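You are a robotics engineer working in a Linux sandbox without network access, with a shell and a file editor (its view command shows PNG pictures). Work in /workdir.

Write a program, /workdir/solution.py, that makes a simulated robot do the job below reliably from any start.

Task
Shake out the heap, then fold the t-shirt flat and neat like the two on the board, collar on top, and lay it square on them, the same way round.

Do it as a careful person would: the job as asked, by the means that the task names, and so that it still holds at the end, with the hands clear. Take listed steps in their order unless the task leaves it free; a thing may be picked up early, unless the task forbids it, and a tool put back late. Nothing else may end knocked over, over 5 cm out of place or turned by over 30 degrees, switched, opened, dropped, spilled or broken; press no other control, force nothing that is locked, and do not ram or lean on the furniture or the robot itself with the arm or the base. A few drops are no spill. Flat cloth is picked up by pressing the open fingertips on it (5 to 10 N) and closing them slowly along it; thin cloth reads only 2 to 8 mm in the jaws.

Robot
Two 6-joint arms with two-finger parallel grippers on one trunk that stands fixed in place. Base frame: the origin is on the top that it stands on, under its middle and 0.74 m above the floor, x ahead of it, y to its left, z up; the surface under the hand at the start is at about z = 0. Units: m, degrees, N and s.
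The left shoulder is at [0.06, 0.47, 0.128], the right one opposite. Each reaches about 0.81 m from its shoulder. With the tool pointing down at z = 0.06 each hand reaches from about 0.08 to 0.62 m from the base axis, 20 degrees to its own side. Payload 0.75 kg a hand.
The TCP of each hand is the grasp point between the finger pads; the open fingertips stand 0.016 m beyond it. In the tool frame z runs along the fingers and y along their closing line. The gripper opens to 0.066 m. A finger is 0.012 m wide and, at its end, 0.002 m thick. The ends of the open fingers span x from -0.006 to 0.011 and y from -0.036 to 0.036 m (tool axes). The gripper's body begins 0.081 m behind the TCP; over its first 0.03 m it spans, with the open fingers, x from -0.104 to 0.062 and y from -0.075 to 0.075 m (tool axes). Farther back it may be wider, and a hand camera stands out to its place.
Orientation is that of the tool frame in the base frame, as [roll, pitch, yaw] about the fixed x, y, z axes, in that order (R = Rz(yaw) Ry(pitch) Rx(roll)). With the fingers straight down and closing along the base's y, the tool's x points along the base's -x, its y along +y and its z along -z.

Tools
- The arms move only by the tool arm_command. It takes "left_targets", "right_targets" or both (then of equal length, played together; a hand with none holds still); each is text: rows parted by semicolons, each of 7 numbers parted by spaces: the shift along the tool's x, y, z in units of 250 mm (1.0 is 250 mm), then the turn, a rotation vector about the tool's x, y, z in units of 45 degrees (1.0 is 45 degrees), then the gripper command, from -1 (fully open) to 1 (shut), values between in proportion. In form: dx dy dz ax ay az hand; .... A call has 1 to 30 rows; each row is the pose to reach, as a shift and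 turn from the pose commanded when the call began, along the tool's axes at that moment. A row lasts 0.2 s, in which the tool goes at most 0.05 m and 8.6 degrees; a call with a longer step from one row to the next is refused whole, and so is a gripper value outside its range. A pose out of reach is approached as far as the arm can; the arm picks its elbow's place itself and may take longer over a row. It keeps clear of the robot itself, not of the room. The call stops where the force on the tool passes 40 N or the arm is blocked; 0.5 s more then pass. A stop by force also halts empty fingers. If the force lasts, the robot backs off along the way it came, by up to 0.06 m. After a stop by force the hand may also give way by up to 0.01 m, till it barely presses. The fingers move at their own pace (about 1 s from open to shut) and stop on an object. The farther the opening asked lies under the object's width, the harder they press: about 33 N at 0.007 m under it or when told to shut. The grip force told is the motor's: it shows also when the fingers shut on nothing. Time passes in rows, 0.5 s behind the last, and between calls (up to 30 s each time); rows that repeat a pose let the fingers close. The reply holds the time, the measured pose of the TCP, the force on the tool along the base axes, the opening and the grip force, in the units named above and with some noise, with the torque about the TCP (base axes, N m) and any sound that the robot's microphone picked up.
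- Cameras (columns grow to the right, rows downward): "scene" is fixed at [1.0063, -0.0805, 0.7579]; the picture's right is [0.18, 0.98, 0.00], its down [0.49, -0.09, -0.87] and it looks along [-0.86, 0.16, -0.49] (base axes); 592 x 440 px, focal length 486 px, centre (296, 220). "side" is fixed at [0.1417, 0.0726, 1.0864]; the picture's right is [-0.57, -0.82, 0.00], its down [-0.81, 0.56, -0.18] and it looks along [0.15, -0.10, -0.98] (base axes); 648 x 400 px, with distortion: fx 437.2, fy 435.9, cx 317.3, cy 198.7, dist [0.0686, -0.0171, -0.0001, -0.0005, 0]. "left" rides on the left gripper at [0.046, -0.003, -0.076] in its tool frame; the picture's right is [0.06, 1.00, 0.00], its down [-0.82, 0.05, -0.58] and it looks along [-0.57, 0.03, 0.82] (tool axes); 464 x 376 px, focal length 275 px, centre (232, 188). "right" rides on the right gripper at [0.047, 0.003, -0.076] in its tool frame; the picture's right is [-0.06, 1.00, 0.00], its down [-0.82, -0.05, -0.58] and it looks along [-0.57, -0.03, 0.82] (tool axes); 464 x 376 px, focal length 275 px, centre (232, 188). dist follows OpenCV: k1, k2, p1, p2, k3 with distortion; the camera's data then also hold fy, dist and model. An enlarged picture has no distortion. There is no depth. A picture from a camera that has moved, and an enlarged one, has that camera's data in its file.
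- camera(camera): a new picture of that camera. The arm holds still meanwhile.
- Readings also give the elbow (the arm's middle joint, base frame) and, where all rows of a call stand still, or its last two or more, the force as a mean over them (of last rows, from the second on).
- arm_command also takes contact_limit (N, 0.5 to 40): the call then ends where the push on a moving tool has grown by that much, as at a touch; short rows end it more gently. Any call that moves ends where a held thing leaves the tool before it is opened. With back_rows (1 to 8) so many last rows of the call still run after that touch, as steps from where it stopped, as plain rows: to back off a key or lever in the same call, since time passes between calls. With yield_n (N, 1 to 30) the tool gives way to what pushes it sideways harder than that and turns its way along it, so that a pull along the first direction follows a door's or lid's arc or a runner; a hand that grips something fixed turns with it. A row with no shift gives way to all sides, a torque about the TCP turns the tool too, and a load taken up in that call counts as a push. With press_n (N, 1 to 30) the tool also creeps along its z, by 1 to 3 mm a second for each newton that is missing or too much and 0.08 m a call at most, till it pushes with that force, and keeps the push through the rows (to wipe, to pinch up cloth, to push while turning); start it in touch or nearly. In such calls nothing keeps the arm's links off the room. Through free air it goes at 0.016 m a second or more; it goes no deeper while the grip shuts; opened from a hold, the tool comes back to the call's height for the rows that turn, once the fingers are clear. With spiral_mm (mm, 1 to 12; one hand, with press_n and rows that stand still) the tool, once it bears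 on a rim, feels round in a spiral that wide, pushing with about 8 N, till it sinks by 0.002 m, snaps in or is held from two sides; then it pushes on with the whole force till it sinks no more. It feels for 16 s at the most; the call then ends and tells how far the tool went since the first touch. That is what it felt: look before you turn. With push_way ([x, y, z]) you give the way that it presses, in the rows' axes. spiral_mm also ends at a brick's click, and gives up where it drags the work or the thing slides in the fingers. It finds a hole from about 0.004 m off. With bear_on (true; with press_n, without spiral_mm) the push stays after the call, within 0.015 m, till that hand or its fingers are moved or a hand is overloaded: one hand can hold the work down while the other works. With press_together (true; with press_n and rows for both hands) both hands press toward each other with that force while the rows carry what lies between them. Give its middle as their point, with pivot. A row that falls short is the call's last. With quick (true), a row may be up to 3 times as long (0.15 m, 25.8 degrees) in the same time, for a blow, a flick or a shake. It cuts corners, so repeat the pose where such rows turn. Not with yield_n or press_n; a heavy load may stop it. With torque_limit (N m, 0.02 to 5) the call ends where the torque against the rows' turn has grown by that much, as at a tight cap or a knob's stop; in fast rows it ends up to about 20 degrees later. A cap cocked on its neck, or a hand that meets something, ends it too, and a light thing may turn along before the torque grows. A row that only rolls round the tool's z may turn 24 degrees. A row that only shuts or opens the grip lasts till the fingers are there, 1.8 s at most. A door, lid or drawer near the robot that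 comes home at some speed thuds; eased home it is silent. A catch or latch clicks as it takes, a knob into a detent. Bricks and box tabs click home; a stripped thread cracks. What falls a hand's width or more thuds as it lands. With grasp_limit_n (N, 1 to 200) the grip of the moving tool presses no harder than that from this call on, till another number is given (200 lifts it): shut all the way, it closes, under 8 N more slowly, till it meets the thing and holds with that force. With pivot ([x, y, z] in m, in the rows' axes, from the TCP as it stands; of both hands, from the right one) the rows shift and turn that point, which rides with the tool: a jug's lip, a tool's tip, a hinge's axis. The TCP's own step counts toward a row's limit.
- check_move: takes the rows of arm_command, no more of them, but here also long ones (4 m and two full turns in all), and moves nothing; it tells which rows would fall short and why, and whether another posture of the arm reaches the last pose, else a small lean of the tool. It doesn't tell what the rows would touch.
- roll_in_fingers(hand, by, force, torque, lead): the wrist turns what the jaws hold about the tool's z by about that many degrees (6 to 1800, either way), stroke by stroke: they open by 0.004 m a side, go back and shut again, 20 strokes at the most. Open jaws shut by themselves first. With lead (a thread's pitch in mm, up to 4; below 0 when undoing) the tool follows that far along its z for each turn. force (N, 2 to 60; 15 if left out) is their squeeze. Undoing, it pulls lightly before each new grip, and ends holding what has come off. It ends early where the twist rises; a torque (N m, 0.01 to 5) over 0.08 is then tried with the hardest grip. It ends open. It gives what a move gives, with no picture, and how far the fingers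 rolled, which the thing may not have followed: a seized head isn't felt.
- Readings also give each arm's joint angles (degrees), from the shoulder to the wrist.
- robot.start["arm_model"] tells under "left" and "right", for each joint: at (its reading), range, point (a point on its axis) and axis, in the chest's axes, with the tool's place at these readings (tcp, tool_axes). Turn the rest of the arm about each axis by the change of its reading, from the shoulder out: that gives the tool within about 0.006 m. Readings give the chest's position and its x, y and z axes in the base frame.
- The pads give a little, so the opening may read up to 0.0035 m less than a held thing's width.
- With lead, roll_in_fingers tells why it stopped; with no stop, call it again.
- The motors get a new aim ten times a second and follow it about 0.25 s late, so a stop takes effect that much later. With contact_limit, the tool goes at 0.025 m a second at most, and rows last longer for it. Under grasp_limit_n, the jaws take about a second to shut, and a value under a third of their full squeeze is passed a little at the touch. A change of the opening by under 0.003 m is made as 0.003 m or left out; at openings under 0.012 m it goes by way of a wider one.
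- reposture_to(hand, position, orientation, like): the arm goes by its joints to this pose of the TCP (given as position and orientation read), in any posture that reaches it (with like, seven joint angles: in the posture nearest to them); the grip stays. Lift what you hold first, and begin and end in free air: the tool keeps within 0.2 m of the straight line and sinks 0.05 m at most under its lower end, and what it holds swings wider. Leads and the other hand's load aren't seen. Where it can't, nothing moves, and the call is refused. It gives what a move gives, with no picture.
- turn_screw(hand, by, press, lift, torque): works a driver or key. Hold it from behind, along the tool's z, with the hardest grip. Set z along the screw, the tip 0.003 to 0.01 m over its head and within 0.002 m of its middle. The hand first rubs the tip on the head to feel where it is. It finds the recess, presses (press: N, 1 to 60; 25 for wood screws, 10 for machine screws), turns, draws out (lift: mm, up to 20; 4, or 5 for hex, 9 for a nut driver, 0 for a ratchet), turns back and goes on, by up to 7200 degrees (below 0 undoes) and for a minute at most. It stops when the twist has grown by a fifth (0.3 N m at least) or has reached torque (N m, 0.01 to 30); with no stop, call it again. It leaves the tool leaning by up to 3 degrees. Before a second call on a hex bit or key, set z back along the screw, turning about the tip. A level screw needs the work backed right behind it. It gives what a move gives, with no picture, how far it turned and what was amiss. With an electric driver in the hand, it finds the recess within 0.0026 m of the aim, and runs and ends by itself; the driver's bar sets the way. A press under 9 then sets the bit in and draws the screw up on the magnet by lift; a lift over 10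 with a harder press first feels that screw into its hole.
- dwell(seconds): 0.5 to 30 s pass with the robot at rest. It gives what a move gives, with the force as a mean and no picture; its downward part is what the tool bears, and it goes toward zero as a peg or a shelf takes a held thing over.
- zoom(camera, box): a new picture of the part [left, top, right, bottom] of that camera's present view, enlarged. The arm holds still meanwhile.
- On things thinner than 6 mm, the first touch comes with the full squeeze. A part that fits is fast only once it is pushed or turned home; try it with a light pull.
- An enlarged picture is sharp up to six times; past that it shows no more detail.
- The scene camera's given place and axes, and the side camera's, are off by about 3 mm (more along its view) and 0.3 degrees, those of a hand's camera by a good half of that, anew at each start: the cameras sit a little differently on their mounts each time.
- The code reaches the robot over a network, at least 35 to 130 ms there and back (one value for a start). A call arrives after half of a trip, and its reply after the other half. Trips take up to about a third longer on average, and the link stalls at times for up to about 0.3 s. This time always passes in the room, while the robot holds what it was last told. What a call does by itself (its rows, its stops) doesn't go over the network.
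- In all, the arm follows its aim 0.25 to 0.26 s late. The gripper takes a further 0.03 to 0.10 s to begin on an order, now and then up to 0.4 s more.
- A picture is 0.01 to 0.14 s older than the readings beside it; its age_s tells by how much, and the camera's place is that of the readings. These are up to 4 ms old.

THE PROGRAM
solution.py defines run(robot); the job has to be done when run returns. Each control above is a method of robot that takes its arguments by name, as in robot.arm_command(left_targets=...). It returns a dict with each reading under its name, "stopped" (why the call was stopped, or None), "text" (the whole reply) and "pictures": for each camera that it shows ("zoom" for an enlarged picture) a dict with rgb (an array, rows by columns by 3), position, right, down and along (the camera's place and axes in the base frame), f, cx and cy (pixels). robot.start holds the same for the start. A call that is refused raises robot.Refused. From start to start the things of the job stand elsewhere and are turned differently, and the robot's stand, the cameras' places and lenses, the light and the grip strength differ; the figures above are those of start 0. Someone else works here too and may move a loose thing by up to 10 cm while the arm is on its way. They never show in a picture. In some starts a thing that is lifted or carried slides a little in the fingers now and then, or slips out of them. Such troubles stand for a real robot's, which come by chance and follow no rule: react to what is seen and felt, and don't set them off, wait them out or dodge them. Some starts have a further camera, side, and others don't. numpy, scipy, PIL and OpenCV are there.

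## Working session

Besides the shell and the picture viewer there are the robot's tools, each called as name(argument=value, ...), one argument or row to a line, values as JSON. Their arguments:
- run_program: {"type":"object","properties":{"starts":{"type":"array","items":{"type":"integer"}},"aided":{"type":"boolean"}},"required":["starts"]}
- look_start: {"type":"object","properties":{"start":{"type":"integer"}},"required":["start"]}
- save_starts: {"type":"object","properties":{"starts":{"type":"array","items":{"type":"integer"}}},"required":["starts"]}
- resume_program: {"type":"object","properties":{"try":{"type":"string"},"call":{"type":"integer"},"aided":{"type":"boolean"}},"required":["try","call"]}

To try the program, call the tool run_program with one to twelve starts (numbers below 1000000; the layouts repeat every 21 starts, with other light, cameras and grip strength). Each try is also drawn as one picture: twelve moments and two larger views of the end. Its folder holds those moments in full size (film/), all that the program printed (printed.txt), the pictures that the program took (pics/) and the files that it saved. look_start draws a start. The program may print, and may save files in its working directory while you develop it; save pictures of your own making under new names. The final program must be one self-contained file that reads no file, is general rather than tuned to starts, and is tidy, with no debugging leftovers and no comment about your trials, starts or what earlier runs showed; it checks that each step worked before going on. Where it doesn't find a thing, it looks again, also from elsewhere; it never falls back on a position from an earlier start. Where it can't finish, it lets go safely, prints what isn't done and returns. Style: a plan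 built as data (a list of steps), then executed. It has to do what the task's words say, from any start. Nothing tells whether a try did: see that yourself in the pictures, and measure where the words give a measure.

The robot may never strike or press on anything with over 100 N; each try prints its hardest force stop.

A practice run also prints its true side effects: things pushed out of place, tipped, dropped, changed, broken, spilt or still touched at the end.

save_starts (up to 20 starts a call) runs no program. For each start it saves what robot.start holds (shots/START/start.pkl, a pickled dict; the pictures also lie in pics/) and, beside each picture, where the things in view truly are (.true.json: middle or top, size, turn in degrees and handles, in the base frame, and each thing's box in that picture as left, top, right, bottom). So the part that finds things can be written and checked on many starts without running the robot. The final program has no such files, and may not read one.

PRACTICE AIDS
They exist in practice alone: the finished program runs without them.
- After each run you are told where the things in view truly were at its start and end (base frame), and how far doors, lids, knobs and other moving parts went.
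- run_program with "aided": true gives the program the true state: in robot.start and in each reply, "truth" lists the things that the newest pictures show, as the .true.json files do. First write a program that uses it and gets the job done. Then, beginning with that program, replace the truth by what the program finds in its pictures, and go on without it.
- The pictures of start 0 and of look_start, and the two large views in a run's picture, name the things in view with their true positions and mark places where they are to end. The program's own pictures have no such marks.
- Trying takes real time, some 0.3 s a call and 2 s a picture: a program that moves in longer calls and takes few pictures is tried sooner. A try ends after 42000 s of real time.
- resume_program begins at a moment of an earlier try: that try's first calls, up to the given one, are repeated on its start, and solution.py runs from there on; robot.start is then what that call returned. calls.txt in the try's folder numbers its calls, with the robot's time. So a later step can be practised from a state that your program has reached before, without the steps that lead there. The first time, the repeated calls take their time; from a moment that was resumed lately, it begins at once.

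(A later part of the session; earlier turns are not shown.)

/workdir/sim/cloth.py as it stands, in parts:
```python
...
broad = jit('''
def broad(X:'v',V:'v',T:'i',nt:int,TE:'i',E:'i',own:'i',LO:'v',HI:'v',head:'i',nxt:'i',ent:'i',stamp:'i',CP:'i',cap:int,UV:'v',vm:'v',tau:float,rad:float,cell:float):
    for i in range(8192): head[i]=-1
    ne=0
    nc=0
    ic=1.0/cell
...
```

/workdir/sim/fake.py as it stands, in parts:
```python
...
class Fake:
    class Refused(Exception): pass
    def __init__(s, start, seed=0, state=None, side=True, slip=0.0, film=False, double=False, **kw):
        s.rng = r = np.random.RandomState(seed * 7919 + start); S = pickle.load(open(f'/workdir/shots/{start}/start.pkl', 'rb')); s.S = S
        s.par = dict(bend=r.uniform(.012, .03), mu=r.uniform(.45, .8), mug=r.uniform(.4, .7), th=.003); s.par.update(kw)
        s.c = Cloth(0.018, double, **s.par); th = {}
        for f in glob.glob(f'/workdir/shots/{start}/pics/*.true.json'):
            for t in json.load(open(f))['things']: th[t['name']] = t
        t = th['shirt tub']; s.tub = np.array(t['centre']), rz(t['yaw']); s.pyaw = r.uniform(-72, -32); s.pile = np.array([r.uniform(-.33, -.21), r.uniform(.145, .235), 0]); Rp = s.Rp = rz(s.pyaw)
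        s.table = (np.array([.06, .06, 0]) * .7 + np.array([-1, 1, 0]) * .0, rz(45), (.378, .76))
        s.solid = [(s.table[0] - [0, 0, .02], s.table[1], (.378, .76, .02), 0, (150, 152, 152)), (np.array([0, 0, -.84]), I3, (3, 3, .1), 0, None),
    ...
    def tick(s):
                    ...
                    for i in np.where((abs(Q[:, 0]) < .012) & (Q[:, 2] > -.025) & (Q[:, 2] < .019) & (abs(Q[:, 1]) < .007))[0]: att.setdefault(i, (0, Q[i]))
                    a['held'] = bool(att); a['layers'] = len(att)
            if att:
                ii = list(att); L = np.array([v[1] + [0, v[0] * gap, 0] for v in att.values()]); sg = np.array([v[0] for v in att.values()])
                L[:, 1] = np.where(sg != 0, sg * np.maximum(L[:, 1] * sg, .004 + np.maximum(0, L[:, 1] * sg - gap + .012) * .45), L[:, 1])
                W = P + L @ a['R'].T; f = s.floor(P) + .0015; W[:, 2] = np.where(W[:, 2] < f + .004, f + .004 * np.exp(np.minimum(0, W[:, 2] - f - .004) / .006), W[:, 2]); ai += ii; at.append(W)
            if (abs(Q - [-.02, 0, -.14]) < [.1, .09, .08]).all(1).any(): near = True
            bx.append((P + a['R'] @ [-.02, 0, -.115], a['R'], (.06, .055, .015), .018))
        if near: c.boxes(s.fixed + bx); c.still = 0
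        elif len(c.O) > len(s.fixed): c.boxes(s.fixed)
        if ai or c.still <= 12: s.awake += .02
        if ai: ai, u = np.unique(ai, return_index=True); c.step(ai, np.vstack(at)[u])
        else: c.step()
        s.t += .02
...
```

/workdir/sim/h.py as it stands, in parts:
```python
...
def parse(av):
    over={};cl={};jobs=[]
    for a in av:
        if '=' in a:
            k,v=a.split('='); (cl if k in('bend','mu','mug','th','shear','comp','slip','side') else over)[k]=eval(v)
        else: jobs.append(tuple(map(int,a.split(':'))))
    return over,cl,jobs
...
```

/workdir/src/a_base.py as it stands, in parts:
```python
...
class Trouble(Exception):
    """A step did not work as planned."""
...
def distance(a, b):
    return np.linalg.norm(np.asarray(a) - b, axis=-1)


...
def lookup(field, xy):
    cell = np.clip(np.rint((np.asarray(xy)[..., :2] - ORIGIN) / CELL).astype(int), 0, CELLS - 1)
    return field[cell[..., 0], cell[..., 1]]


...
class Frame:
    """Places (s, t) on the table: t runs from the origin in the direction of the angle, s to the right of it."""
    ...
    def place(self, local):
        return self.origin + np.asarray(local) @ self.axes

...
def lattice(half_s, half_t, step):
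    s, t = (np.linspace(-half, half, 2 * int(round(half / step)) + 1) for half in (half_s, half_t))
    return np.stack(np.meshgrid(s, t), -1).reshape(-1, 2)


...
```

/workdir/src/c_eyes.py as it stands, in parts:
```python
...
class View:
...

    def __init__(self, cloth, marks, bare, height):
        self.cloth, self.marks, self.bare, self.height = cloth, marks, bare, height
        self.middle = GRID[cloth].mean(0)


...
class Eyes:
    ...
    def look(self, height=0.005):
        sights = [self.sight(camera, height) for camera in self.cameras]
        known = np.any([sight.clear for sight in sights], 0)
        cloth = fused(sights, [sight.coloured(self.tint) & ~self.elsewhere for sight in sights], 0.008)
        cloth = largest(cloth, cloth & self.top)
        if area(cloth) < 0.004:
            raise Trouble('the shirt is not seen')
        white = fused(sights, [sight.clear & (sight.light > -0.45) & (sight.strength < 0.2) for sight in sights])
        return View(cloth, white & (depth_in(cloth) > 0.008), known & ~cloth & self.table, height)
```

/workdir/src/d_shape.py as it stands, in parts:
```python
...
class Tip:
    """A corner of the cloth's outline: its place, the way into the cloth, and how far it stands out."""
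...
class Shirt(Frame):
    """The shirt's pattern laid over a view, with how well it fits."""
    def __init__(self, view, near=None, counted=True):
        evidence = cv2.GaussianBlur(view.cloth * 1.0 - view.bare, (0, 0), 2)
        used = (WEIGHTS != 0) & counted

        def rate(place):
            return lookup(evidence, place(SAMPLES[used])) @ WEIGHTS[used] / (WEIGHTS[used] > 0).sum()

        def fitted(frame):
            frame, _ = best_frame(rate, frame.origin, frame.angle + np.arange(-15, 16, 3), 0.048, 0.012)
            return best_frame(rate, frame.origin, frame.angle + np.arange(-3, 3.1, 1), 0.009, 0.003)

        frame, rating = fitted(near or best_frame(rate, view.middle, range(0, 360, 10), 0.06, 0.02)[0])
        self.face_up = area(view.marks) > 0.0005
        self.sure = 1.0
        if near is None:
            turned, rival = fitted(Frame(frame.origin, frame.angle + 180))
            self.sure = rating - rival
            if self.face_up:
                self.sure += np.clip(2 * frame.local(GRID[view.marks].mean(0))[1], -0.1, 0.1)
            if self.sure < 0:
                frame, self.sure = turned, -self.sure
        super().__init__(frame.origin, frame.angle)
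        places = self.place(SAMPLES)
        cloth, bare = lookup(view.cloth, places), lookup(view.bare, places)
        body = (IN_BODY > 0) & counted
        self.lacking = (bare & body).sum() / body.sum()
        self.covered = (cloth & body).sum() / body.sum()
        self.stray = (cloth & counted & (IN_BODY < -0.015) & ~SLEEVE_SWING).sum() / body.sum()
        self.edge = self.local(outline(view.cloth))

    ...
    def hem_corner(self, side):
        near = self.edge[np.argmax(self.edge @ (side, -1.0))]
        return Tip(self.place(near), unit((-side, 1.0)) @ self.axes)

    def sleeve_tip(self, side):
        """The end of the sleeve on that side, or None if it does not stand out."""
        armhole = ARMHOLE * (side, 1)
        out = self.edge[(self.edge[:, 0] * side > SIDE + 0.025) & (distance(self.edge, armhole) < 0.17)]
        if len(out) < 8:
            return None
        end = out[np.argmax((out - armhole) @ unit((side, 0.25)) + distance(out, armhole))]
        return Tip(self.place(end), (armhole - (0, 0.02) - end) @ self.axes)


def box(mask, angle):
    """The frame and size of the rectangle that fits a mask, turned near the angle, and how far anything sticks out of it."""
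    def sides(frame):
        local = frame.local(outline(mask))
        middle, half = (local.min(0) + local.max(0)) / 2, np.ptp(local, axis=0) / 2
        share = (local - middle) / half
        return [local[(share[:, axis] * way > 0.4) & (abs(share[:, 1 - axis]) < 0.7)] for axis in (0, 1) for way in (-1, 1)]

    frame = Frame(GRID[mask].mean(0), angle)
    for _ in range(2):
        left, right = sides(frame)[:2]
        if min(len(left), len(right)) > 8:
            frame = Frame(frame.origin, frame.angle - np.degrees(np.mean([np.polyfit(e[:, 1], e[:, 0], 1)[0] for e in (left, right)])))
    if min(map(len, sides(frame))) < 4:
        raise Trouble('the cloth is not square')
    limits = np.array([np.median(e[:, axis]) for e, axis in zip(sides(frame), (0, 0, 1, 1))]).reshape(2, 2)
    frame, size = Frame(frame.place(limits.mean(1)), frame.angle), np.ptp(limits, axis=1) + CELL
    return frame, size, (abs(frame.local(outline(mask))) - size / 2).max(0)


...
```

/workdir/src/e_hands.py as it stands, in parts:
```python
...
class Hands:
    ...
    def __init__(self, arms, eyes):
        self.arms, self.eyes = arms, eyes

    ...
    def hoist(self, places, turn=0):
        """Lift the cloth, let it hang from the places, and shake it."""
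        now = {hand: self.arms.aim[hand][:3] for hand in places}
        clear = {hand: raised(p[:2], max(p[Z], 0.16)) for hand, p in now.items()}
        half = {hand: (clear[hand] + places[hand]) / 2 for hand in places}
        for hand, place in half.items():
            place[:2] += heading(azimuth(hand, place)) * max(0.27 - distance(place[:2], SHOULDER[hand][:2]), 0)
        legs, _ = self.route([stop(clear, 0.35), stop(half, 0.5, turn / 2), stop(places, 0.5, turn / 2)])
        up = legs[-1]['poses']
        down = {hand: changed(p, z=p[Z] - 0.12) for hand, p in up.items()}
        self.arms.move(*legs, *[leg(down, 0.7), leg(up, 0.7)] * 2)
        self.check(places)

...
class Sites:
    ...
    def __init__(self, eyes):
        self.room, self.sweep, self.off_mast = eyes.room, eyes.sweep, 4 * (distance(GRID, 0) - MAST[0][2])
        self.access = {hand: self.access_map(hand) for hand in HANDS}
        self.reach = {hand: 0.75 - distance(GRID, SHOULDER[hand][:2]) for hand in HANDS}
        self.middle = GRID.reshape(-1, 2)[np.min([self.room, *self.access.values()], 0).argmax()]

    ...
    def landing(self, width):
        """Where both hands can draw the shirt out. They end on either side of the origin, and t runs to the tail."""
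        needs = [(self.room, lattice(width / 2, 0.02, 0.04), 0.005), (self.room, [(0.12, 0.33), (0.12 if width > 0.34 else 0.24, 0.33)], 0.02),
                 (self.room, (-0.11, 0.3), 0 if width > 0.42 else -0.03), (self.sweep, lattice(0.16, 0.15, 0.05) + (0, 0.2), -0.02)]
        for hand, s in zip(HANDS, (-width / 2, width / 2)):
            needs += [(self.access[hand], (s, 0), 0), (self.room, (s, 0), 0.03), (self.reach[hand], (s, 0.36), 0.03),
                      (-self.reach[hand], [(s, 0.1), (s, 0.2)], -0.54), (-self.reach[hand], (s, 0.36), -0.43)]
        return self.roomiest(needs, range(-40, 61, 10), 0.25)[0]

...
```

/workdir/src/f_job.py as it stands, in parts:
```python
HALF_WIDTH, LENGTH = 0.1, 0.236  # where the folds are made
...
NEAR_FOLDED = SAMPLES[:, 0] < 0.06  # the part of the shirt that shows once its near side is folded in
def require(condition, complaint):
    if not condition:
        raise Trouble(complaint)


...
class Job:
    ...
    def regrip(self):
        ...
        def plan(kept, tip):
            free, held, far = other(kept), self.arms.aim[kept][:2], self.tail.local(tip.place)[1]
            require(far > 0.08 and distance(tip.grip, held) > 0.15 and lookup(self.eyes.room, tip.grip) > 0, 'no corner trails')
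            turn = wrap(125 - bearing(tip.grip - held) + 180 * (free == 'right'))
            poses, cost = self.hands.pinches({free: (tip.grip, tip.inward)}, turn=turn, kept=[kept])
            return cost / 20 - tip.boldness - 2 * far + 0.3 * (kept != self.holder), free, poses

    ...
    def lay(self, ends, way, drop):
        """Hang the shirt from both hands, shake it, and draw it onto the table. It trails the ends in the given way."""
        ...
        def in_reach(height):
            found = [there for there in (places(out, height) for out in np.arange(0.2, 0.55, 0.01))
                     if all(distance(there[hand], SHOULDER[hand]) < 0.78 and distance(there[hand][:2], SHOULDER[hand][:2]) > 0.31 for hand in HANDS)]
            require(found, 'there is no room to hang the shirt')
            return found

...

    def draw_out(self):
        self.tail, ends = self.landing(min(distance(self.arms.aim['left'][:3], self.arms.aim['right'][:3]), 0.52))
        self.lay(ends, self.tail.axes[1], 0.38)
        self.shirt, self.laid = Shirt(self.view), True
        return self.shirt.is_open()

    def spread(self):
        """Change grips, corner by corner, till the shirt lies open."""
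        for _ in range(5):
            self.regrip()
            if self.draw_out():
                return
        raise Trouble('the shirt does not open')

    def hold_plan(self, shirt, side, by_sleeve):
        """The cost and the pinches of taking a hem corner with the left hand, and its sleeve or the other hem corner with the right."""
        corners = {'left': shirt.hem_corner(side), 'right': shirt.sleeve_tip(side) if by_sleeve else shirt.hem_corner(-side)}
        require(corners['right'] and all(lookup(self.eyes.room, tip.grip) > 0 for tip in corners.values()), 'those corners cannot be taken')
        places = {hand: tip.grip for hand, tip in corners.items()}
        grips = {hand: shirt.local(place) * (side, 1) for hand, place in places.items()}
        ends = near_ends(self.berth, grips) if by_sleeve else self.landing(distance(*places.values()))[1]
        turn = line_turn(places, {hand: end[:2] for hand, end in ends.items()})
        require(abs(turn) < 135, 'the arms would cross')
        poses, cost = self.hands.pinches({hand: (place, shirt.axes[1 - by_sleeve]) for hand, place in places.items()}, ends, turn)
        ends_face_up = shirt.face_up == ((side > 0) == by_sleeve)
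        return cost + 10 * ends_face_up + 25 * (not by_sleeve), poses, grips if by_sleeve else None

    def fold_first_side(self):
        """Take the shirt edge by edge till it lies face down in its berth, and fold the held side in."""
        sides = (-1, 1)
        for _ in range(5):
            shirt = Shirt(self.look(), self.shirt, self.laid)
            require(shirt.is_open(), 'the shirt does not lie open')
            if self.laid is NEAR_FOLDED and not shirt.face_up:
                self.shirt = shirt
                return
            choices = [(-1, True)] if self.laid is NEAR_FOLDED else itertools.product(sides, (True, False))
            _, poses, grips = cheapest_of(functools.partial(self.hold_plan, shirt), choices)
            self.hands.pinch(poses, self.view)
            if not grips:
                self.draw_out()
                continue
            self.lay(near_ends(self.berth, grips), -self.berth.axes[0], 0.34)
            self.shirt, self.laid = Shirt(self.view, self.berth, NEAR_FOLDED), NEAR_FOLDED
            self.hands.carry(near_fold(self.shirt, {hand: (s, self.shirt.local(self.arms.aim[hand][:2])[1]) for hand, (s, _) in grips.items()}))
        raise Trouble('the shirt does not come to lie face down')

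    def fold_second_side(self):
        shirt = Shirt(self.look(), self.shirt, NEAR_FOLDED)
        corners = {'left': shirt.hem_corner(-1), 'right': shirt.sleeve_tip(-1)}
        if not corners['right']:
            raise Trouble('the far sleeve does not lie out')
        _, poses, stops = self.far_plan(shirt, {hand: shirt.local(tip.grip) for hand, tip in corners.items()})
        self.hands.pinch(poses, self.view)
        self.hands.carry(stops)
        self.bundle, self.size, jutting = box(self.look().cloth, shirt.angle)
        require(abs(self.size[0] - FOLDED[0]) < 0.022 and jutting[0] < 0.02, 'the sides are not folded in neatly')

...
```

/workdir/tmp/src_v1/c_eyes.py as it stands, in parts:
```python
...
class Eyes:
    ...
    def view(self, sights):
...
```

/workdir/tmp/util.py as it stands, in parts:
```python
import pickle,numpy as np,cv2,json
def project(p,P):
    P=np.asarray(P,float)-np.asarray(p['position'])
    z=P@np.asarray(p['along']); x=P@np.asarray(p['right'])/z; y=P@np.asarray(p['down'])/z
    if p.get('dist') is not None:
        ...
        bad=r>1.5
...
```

```bash
cd /workdir; sed -n 283,325p sim/cloth.py
```

```text
def v4(a):
    a = np.asarray(a, 'f4'); o = np.zeros(a.shape[:-1] + (4,), 'f4'); o[..., :a.shape[-1]] = a; return o
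class Cloth:
    def __init__(s, h=0.018, double=True, bend=0.02, mu=0.5, mug=0.5, th=0.0025, shear=0.25, comp=0.05):
        s.uv, T, s.tside, s.lay, s.key = mesh(h, double); s.T = np.ascontiguousarray(T, 'i4'); n = s.n = len(s.uv); s.h = h; s.double = double
        s.mu, s.mug, s.th, s.bend = mu, mug, th, bend
        ed = {}
        for t, tri in enumerate(T):
            for j in range(3): ed.setdefault(tuple(sorted((tri[j], tri[(j + 1) % 3]))), []).append((t, j))
        keys = list(ed); np.random.RandomState(0).shuffle(keys); s.E = np.array(keys, 'i4'); s.TE = -np.ones((len(T), 3), 'i4'); B = []; K = []
        for e, k in enumerate(keys):
            l = ed[k]; s.TE[l[0]] = e
            if len(l) == 2 and s.tside[l[0][0]] == s.tside[l[1][0]]:
                q = [*k] + [T[t][(j + 2) % 3] for t, j in l]; w = np.linalg.svd(np.vstack([np.ones(4), s.uv[q].T]))[2][-1]; B.append(q); K.append(w)
        s.B = np.array(B, 'i4'); s.BK = np.array(K, 'f4')
        d = s.uv[s.E[:, 0]] - s.uv[s.E[:, 1]]; L = np.linalg.norm(d, axis=1); diag = np.abs(d).min(1) > 0.45 * np.abs(d).max(1)
        s.EL = v4(np.stack([L, np.where(diag, shear, 1.0), np.where(diag, comp * shear, comp)], 1))
        s.own = np.zeros(n, 'i4'); s.own[T.ravel()] = np.repeat(np.arange(len(T)), 3)
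        z = lambda *a: np.zeros(a, 'f4'); zi = lambda *a: np.zeros(a, 'i4'); s.cap = 300000
        s.X, s.P, s.V, s.PN, s.GZ = z(n, 4), z(n, 4), z(n, 4), z(n, 4), z(n); s.W = np.ones(n, 'f4'); s.UV = v4(s.uv)
        s.LO, s.HI, s.head, s.nxt, s.ent, s.stamp = z(len(T), 4), z(len(T), 4), zi(8192), zi(400000), zi(400000), zi(len(T))
        s.CP, s.CI, s.CW, s.CN = zi(s.cap * 5), zi(s.cap * 4), z(s.cap, 4), z(s.cap, 4); s.O = z(0, 5, 4); s.still = 0
    def flat(s, c=(0, 0), ang=0, up=True):
        a = np.radians(ang); e = np.array([np.cos(a), np.sin(a)]); r = np.array([e[1], -e[0]]) * (1 if up else -1)
        s.X[:, :2] = np.array(c) + np.outer(s.uv[:, 1] - 0.22, e) + np.outer(s.uv[:, 0], r); s.X[:, 2] = 0.004 + s.lay * 0.0013 * (1 if up else -1); s.V[:] = 0; s.still = 0
    def boxes(s, bs):
        s.O = np.array([[[*c, 0], [*R[:, 0], 0], [*R[:, 1], 0], [*R[:, 2], 0], [*h, r]] for c, R, h, r in bs], 'f4')
    def step(s, ai=None, target=None, tet=(), T=0.02, dt=0.001, inner=4):
        if ai is None or not len(ai):
            if s.still > 12: return
            ai = np.zeros(0, 'i4'); av = np.zeros((0, 4), 'f4')
        else: ai = np.asarray(ai, 'i4'); av = v4((target - s.X[ai, :3]) / T); s.still = 0
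        s.W[:] = 1; s.W[ai] = 0
        TI = np.array([t[0] for t in tet], 'i4'); TD = np.array([t[1] for t in tet], 'f4')
        X0 = s.X.copy(); vm = s.V.mean(0, keepdims=True)
        nc = broad(s.X, s.V, s.T, len(s.T), s.TE, s.E, s.own, s.LO, s.HI, s.head, s.nxt, s.ent, s.stamp, s.CP, s.cap, s.UV, vm, T, s.th + 0.002, s.h * 1.7)
        for i in range(round(T / dt / inner)):
            m = narrow(s.X, s.V, s.CP, nc, s.CI, s.CW, s.CN, s.UV, inner * dt, s.th, 0.0008)
            obst(s.X, s.n, s.O, len(s.O), s.GZ, s.PN, s.th / 2)
            sub(s.X, s.P, s.V, s.W, s.n, s.E, s.EL, len(s.E), s.B, s.BK, len(s.B), s.CI, s.CW, s.CN, m, ai, av, len(ai), TI, TD, len(TI), s.GZ, s.PN, inner, dt, 1 - 1.5 * dt, 0.06, s.bend, s.mu, s.mug)
        s.stat = nc, m
        s.still = s.still + 1 if np.percentile(np.abs(s.X - X0).max(1), 98) < 0.012 * T else 0
raster = jit('''
```

```bash
cd /workdir/sim; python - <<'E'
s=open('cloth.py').read()
s=s.replace("nc = broad(","nc = 0 if getattr(s,'ghost',0) else broad(")
open('cloth.py','w').write(s)
s=open('fake.py').read()
s=s.replace("double=False, **kw):","double=False, ghost=0, **kw):\n        s.ghost = ghost")
s=s.replace("        if near: c.boxes","        c.ghost = s.ghost == 2 or s.ghost and any(a['held'] and (a['p'][2] > .44 or a['cp'][2] - a['p'][2] > .03) for a in s.A.values())\n        if near: c.boxes")
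open('fake.py','w').write(s)
s=open('h.py').read()
s=s.replace("'slip','side')","'slip','side','ghost')")
open('h.py','w').write(s)
E
time python h.py 1 3 heap 0:0 1:1 2:2 5:3 19:5 12:8 7:4 18:7 HEAP_TOP=0.035 ghost=2 PX=180| cut -c1-500
```

```text
0:0 t=89 awake=84 calls=50 wall=16 ['TROUBLE the shirt does not open @spread:174'] [(30.2, 'JOINT JUMP left [-134.  -36.  156.    1.   31.  -75.] [-109.  -36.  160.  -51.   37.   -7.]'), (31.2, 'JOINT JUMP left [-106.  -39.  153.  -43.   49.  -16.] [-128.  -39.  147.   -9.   47.  -63.]'), (53.0, 'JOINT JUMP right [90. 41. 41.  0. 71. 50.] [85. 11. 90.  0. 49. 39.]'), (53.4, 'JOINT JUMP right [ 84. -15. 121.   0.  42.  30.] [ 56. -27. 135.  29.  44. -27.]')]
1:1 t=114 awake=98 calls=69 wall=19 ['TROUBLE there is no room to hang the shirt @fold_first_side:204/lay2:43/lay:152/in_reach:149/soft:23/require:11'] [(29.4, 'overstretch')]
2:2 t=142 awake=109 calls=94 wall=23 ['!the shirt does not lie open', '!the shirt does not lie open', 'TROUBLE the shirt does not come to lie face down @fold_first_side:207'] []
5:3 t=84 awake=74 calls=52 wall=14 ['TROUBLE there is no room to hang the shirt @fold_first_side:204/lay2:43/lay:152/in_reach:149/soft:23/require:11'] [(64.9, 'JOINT JUMP left [-49.  12.  86.  12.  89.  59.] [-47.  43.  36.  16. 109.  64.]')]
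19:5 t=120 awake=90 calls=87 wall=19 ['TROUBLE the shirt does not come to lie face down @fold_first_side:207'] []
12:8 t=49 awake=45 calls=32 wall=9 ['TROUBLE there is no way to take hold of the shirt @spread:171/regrip:136/co2:31/cheapest_of:20/soft:23/require:11'] []
7:4 t=29 awake=25 calls=22 wall=6 ['TROUBLE a move was stopped: force @spread:171/regrip:137/pinch:66/move:176/send:203'] [(28.9, 'overstretch'), (28.9, 'FORCE STOP right'), (28.9, 'overstretch')]
18:7 t=124 awake=94 calls=87 wall=20 ['TROUBLE the shirt does not come to lie face down @fold_first_side:207'] []
real	1m12.155s
user	2m3.402s
sys	0m0.659s
```

View /workdir/tmp/o.png

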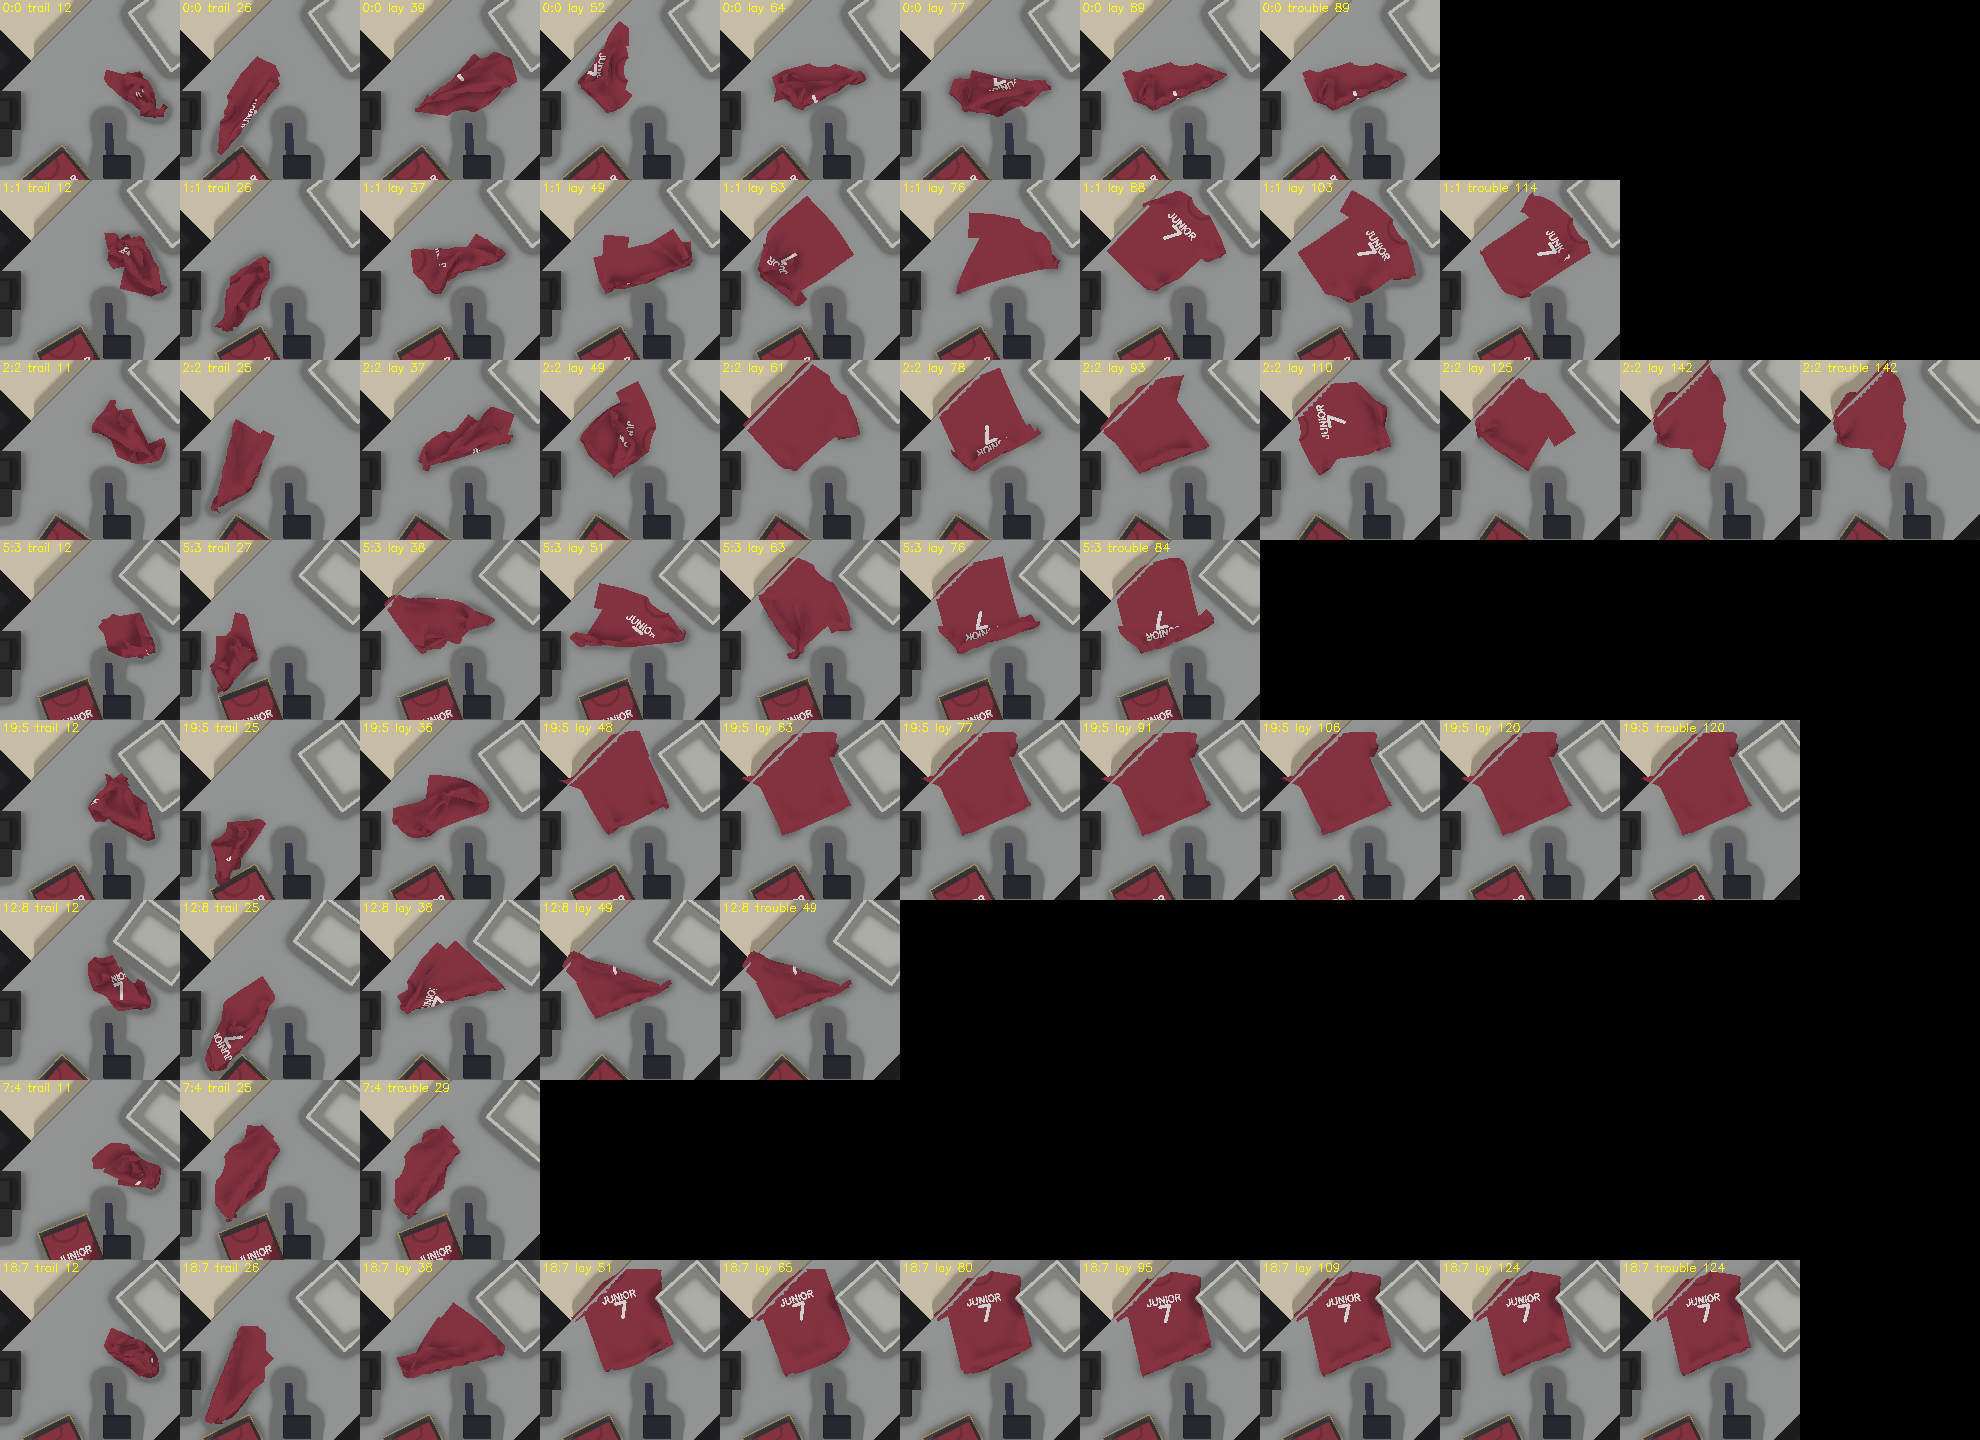

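```bash
cd /workdir; python - <<'E'
s=open('src/e_hands.py').read()
s=s.replace("(-self.reach[hand], [(s, 0.1), (s, 0.2)], -0.54), (-self.reach[hand], (s, 0.36), -0.43)]","(-self.reach[hand], [(s, 0.1), (s, 0.2)], -0.58), (-self.reach[hand], (s, 0.36), -0.52)]")
s=s.replace("max(0.27 - distance(place[:2]","max(0.23 - distance(place[:2]")
s=s.replace("(self.sweep, lattice(0.16, 0.15, 0.05) + (0, 0.2), -0.02)]","(self.sweep, lattice(0.16, 0.15, 0.05) + (0, 0.2), -0.02)]\n        if width < 0.34:\n            needs.append((self.sweep, [(0.24, 0.3), (0.24, 0.45)], 0.02))")
open('src/e_hands.py','w').write(s)
s=open('src/f_job.py').read()
s=s.replace("SHOULDER[hand][:2]) > 0.31 for hand","SHOULDER[hand][:2]) > 0.22 for hand")
s=s.replace('''    def draw_out(self):
        self.tail, ends = self.landing(min(distance(self.arms.aim['left'][:3], self.arms.aim['right'][:3]), 0.52))
        self.lay(ends, self.tail.axes[1], 0.38)
        self.shirt, self.laid = Shirt(self.view), True
''','''    def draw_out(self, by_hem=False):
        """Lay the shirt from both hands. Tells whether it then lies open."""
        self.tail, ends = self.landing(min(distance(self.arms.aim['left'][:3], self.arms.aim['right'][:3]), 0.52))
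        self.lay(ends, self.tail.axes[1], 0.38)
        self.shirt, self.laid = Shirt(self.view, Frame(self.tail.place((0, 0.2)), self.tail.angle) if by_hem else None), True
''')
s=s.replace('''                self.draw_out()
                continue''','''                self.draw_out(by_hem=True)
                continue''')
s=s.replace("require(corners['right'] and all(lookup","require(all(lookup")
s=s.replace('''        corners = {'left': shirt.hem_corner(-1), 'right': shirt.sleeve_tip(-1)}
        if not corners['right']:
            raise Trouble('the far sleeve does not lie out')
''','''        corners = {'left': shirt.hem_corner(-1), 'right': shirt.sleeve_tip(-1)}
''')
s=s.replace("if self.laid is NEAR_FOLDED and not shirt.face_up:","if self.laid is NEAR_FOLDED and not shirt.face_up and shirt.edge[:, 0].max() < HALF_WIDTH + 0.035:")
open('src/f_job.py','w').write(s)
s=open('src/d_shape.py').read()
a=s.index('    def sleeve_tip'); b=s.index('def box(')
s=s[:a]+'''    def sleeve_tip(self, side):
        """The end of the sleeve on that side, or what stands out most there."""
        armhole = ARMHOLE * (side, 1)
        apart = distance(self.edge, armhole)
        end = self.edge[np.argmax((self.edge - armhole) @ (2 * side, 0.25) + apart / 2 - (apart > 0.17))]
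        return Tip(self.place(end), (armhole - (0.03 * side, 0.02) - end) @ self.axes)


'''+s[b:]
s=s.replace("self.stray = (cloth & counted &","self.stray = (cloth & lookup(view.table, places) & counted &")
open('src/d_shape.py','w').write(s)
s=open('src/c_eyes.py').read()
s=s.replace('''    def __init__(self, cloth, marks, bare, height):
        self.cloth, self.marks, self.bare, self.height = cloth, marks, bare, height''','''    def __init__(self, cloth, marks, known, table, height):
        self.cloth, self.marks, self.bare, self.table, self.height = cloth, marks, known & table & ~cloth, table, height''')
s=s.replace("known & ~cloth & self.table, height)","known, self.table, height)")
open('src/c_eyes.py','w').write(s)
E
cd sim; time python h.py 1 3 heap 0:0 1:1 2:2 5:3 19:5 12:8 7:4 18:7 HEAP_TOP=0.035 ghost=2 PX=160| cut -c1-500
```

```text
0:0 t=90 awake=85 calls=50 wall=15 ['TROUBLE the shirt does not open @spread:175'] [(30.2, 'JOINT JUMP left [-134.  -36.  156.    1.   31.  -75.] [-109.  -36.  160.  -51.   37.   -7.]'), (31.2, 'JOINT JUMP left [-106.  -39.  153.  -43.   49.  -16.] [-128.  -39.  147.   -9.   47.  -63.]'), (40.5, 'JOINT JUMP left [-67.   9.  89.  -0.  82.   9.] [-67.  39.  43.  -0.  99.   7.]')]
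1:1 t=83 awake=70 calls=53 wall=13 [] [(29.4, 'overstretch')]
2:2 t=86 awake=81 calls=50 wall=14 ['TROUBLE the shirt does not open @spread:175'] [(50.3, 'JOINT JUMP right [66.  9. 89. -0. 82. 30.] [66. 39. 41. -0. 99. 27.]')]
5:3 t=109 awake=89 calls=70 wall=16 ['TROUBLE there is no room to hang the shirt @fold_first_side:205/lay2:43/lay:152/in_reach:149/soft:23/require:11'] [(43.9, 'HIT body on surface left'), (74.8, 'JOINT JUMP right [ 65.   6.  38.   0.  66. -63.] [ 65.  -9.  83.   0.  36. -63.]'), (75.0, 'JOINT JUMP right [ 65.  -9.  83.   0.  36. -63.] [ 65.   6.  38.   0.  66. -63.]'), (75.2, 'JOINT JUMP right [ 65.   6.  38.   0.  66. -63.] [ 65.  -9.  83.   0.  36. -63.]'), (75.4, 'JOINT JUMP right [ 65.  -9.
19:5 t=120 awake=89 calls=87 wall=17 ['TROUBLE the shirt does not come to lie face down @fold_first_side:208'] []
12:8 t=52 awake=45 calls=35 wall=9 ['TROUBLE there is no way to take hold of the shirt @fold_first_side:200/co2:31/cheapest_of:20/soft:23/require:11'] []
7:4 t=29 awake=25 calls=22 wall=6 ['TROUBLE a move was stopped: force @spread:172/regrip:137/pinch:66/move:176/send:203'] [(28.9, 'overstretch'), (28.9, 'FORCE STOP right'), (28.9, 'overstretch')]
18:7 t=89 awake=66 calls=62 wall=13 ['TROUBLE there is no room to hang the shirt @fold_first_side:205/lay2:43/lay:152/in_reach:149/soft:23/require:11'] []
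real	0m57.937s
user	1m42.519s
sys	0m0.581s
```

View /workdir/tmp/o.png

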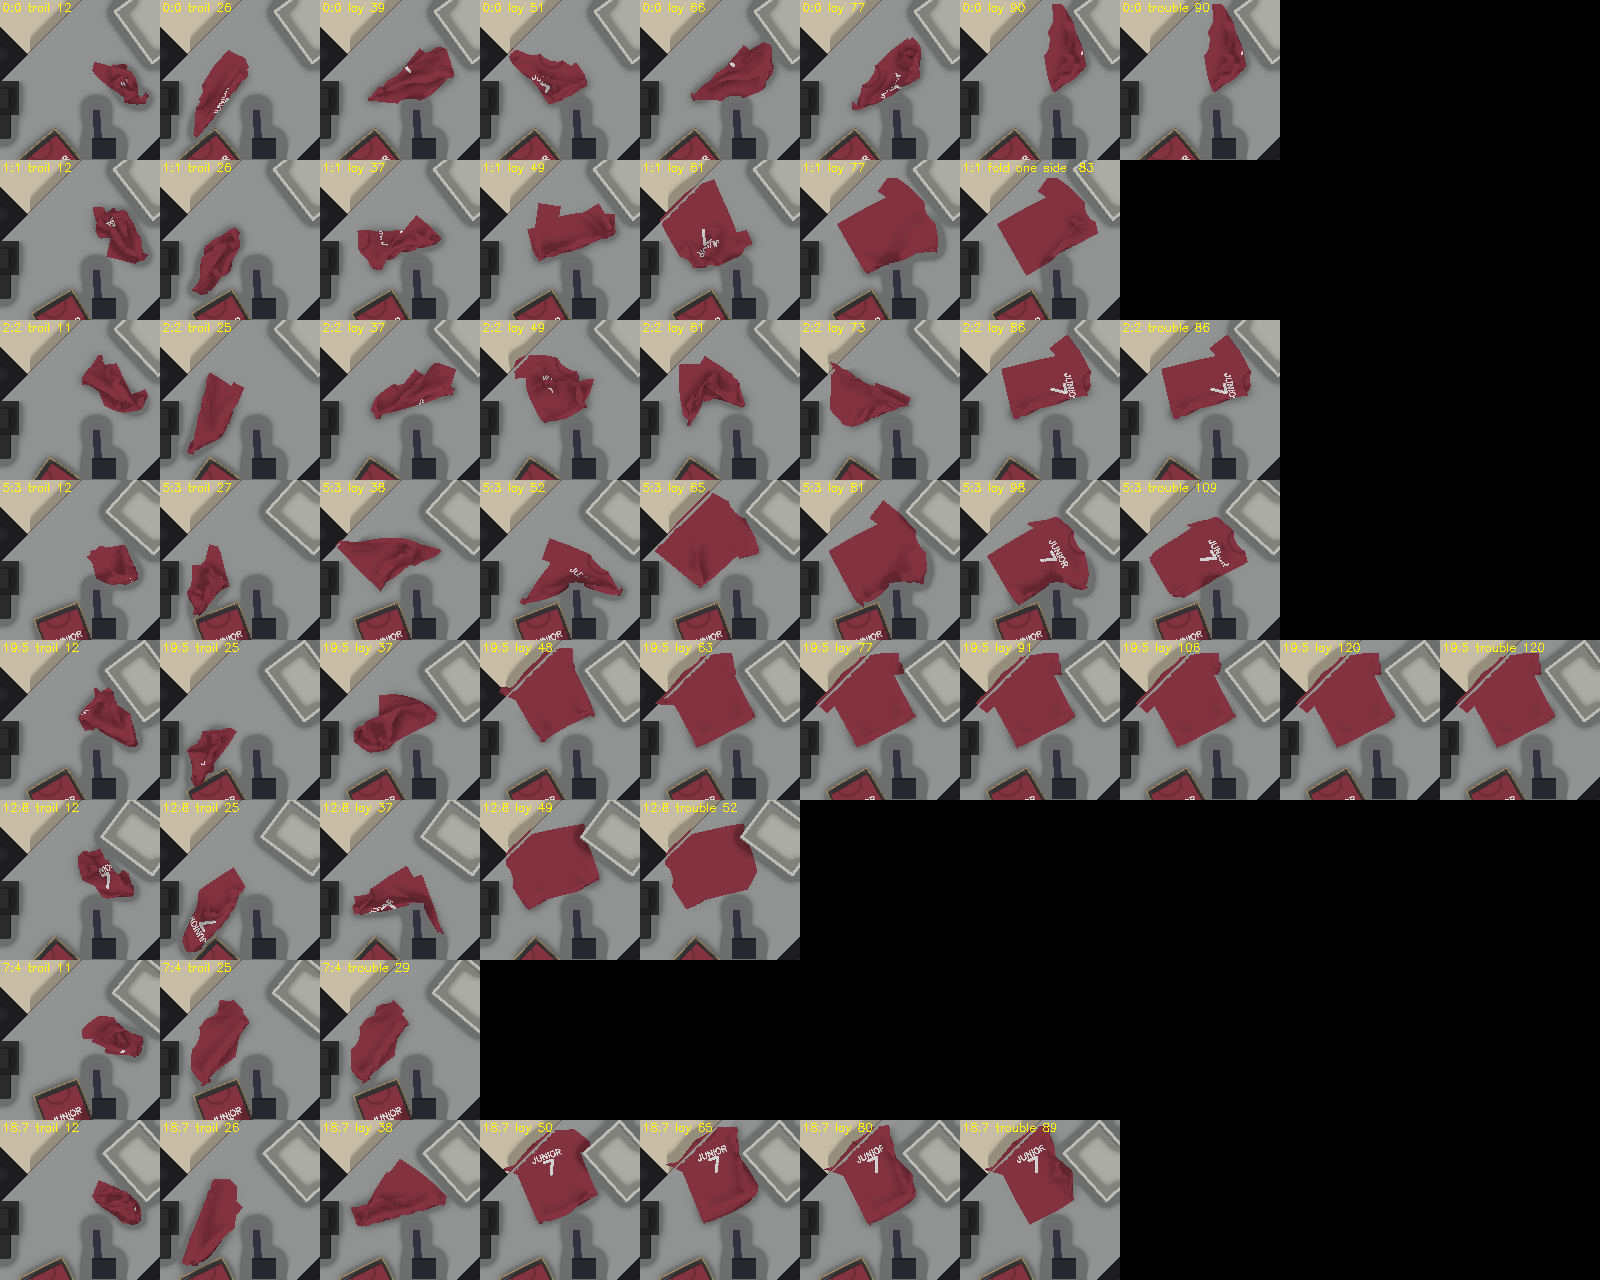

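```bash
cd /workdir/sim; python h.py 1 3 heap 19:5 12:8 HEAP_TOP=0.035 ghost=2 PX=160 WHY=1 OUT=o2| sed 's/no corner trails/x/g' | cut -c1-2500
```

```text
Traceback (most recent call last):
  File "/workdir/sim/h.py", line 85, in <module>
    first,last,mode=int(sys.argv[1]),int(sys.argv[2]),sys.argv[3]; over,cl,jobs=parse(sys.argv[4:])
                                                                                ~~~~~^^^^^^^^^^^^^^
  File "/workdir/sim/h.py", line 73, in parse
    k,v=a.split('='); (cl if k in('bend','mu','mug','th','shear','comp','slip','side','ghost') else over)[k]=eval(v)
                                                                                                             ~~~~^^^
  File "<string>", line 1, in <module>
NameError: name 'o2' is not defined. Did you mean: 'os'?
```

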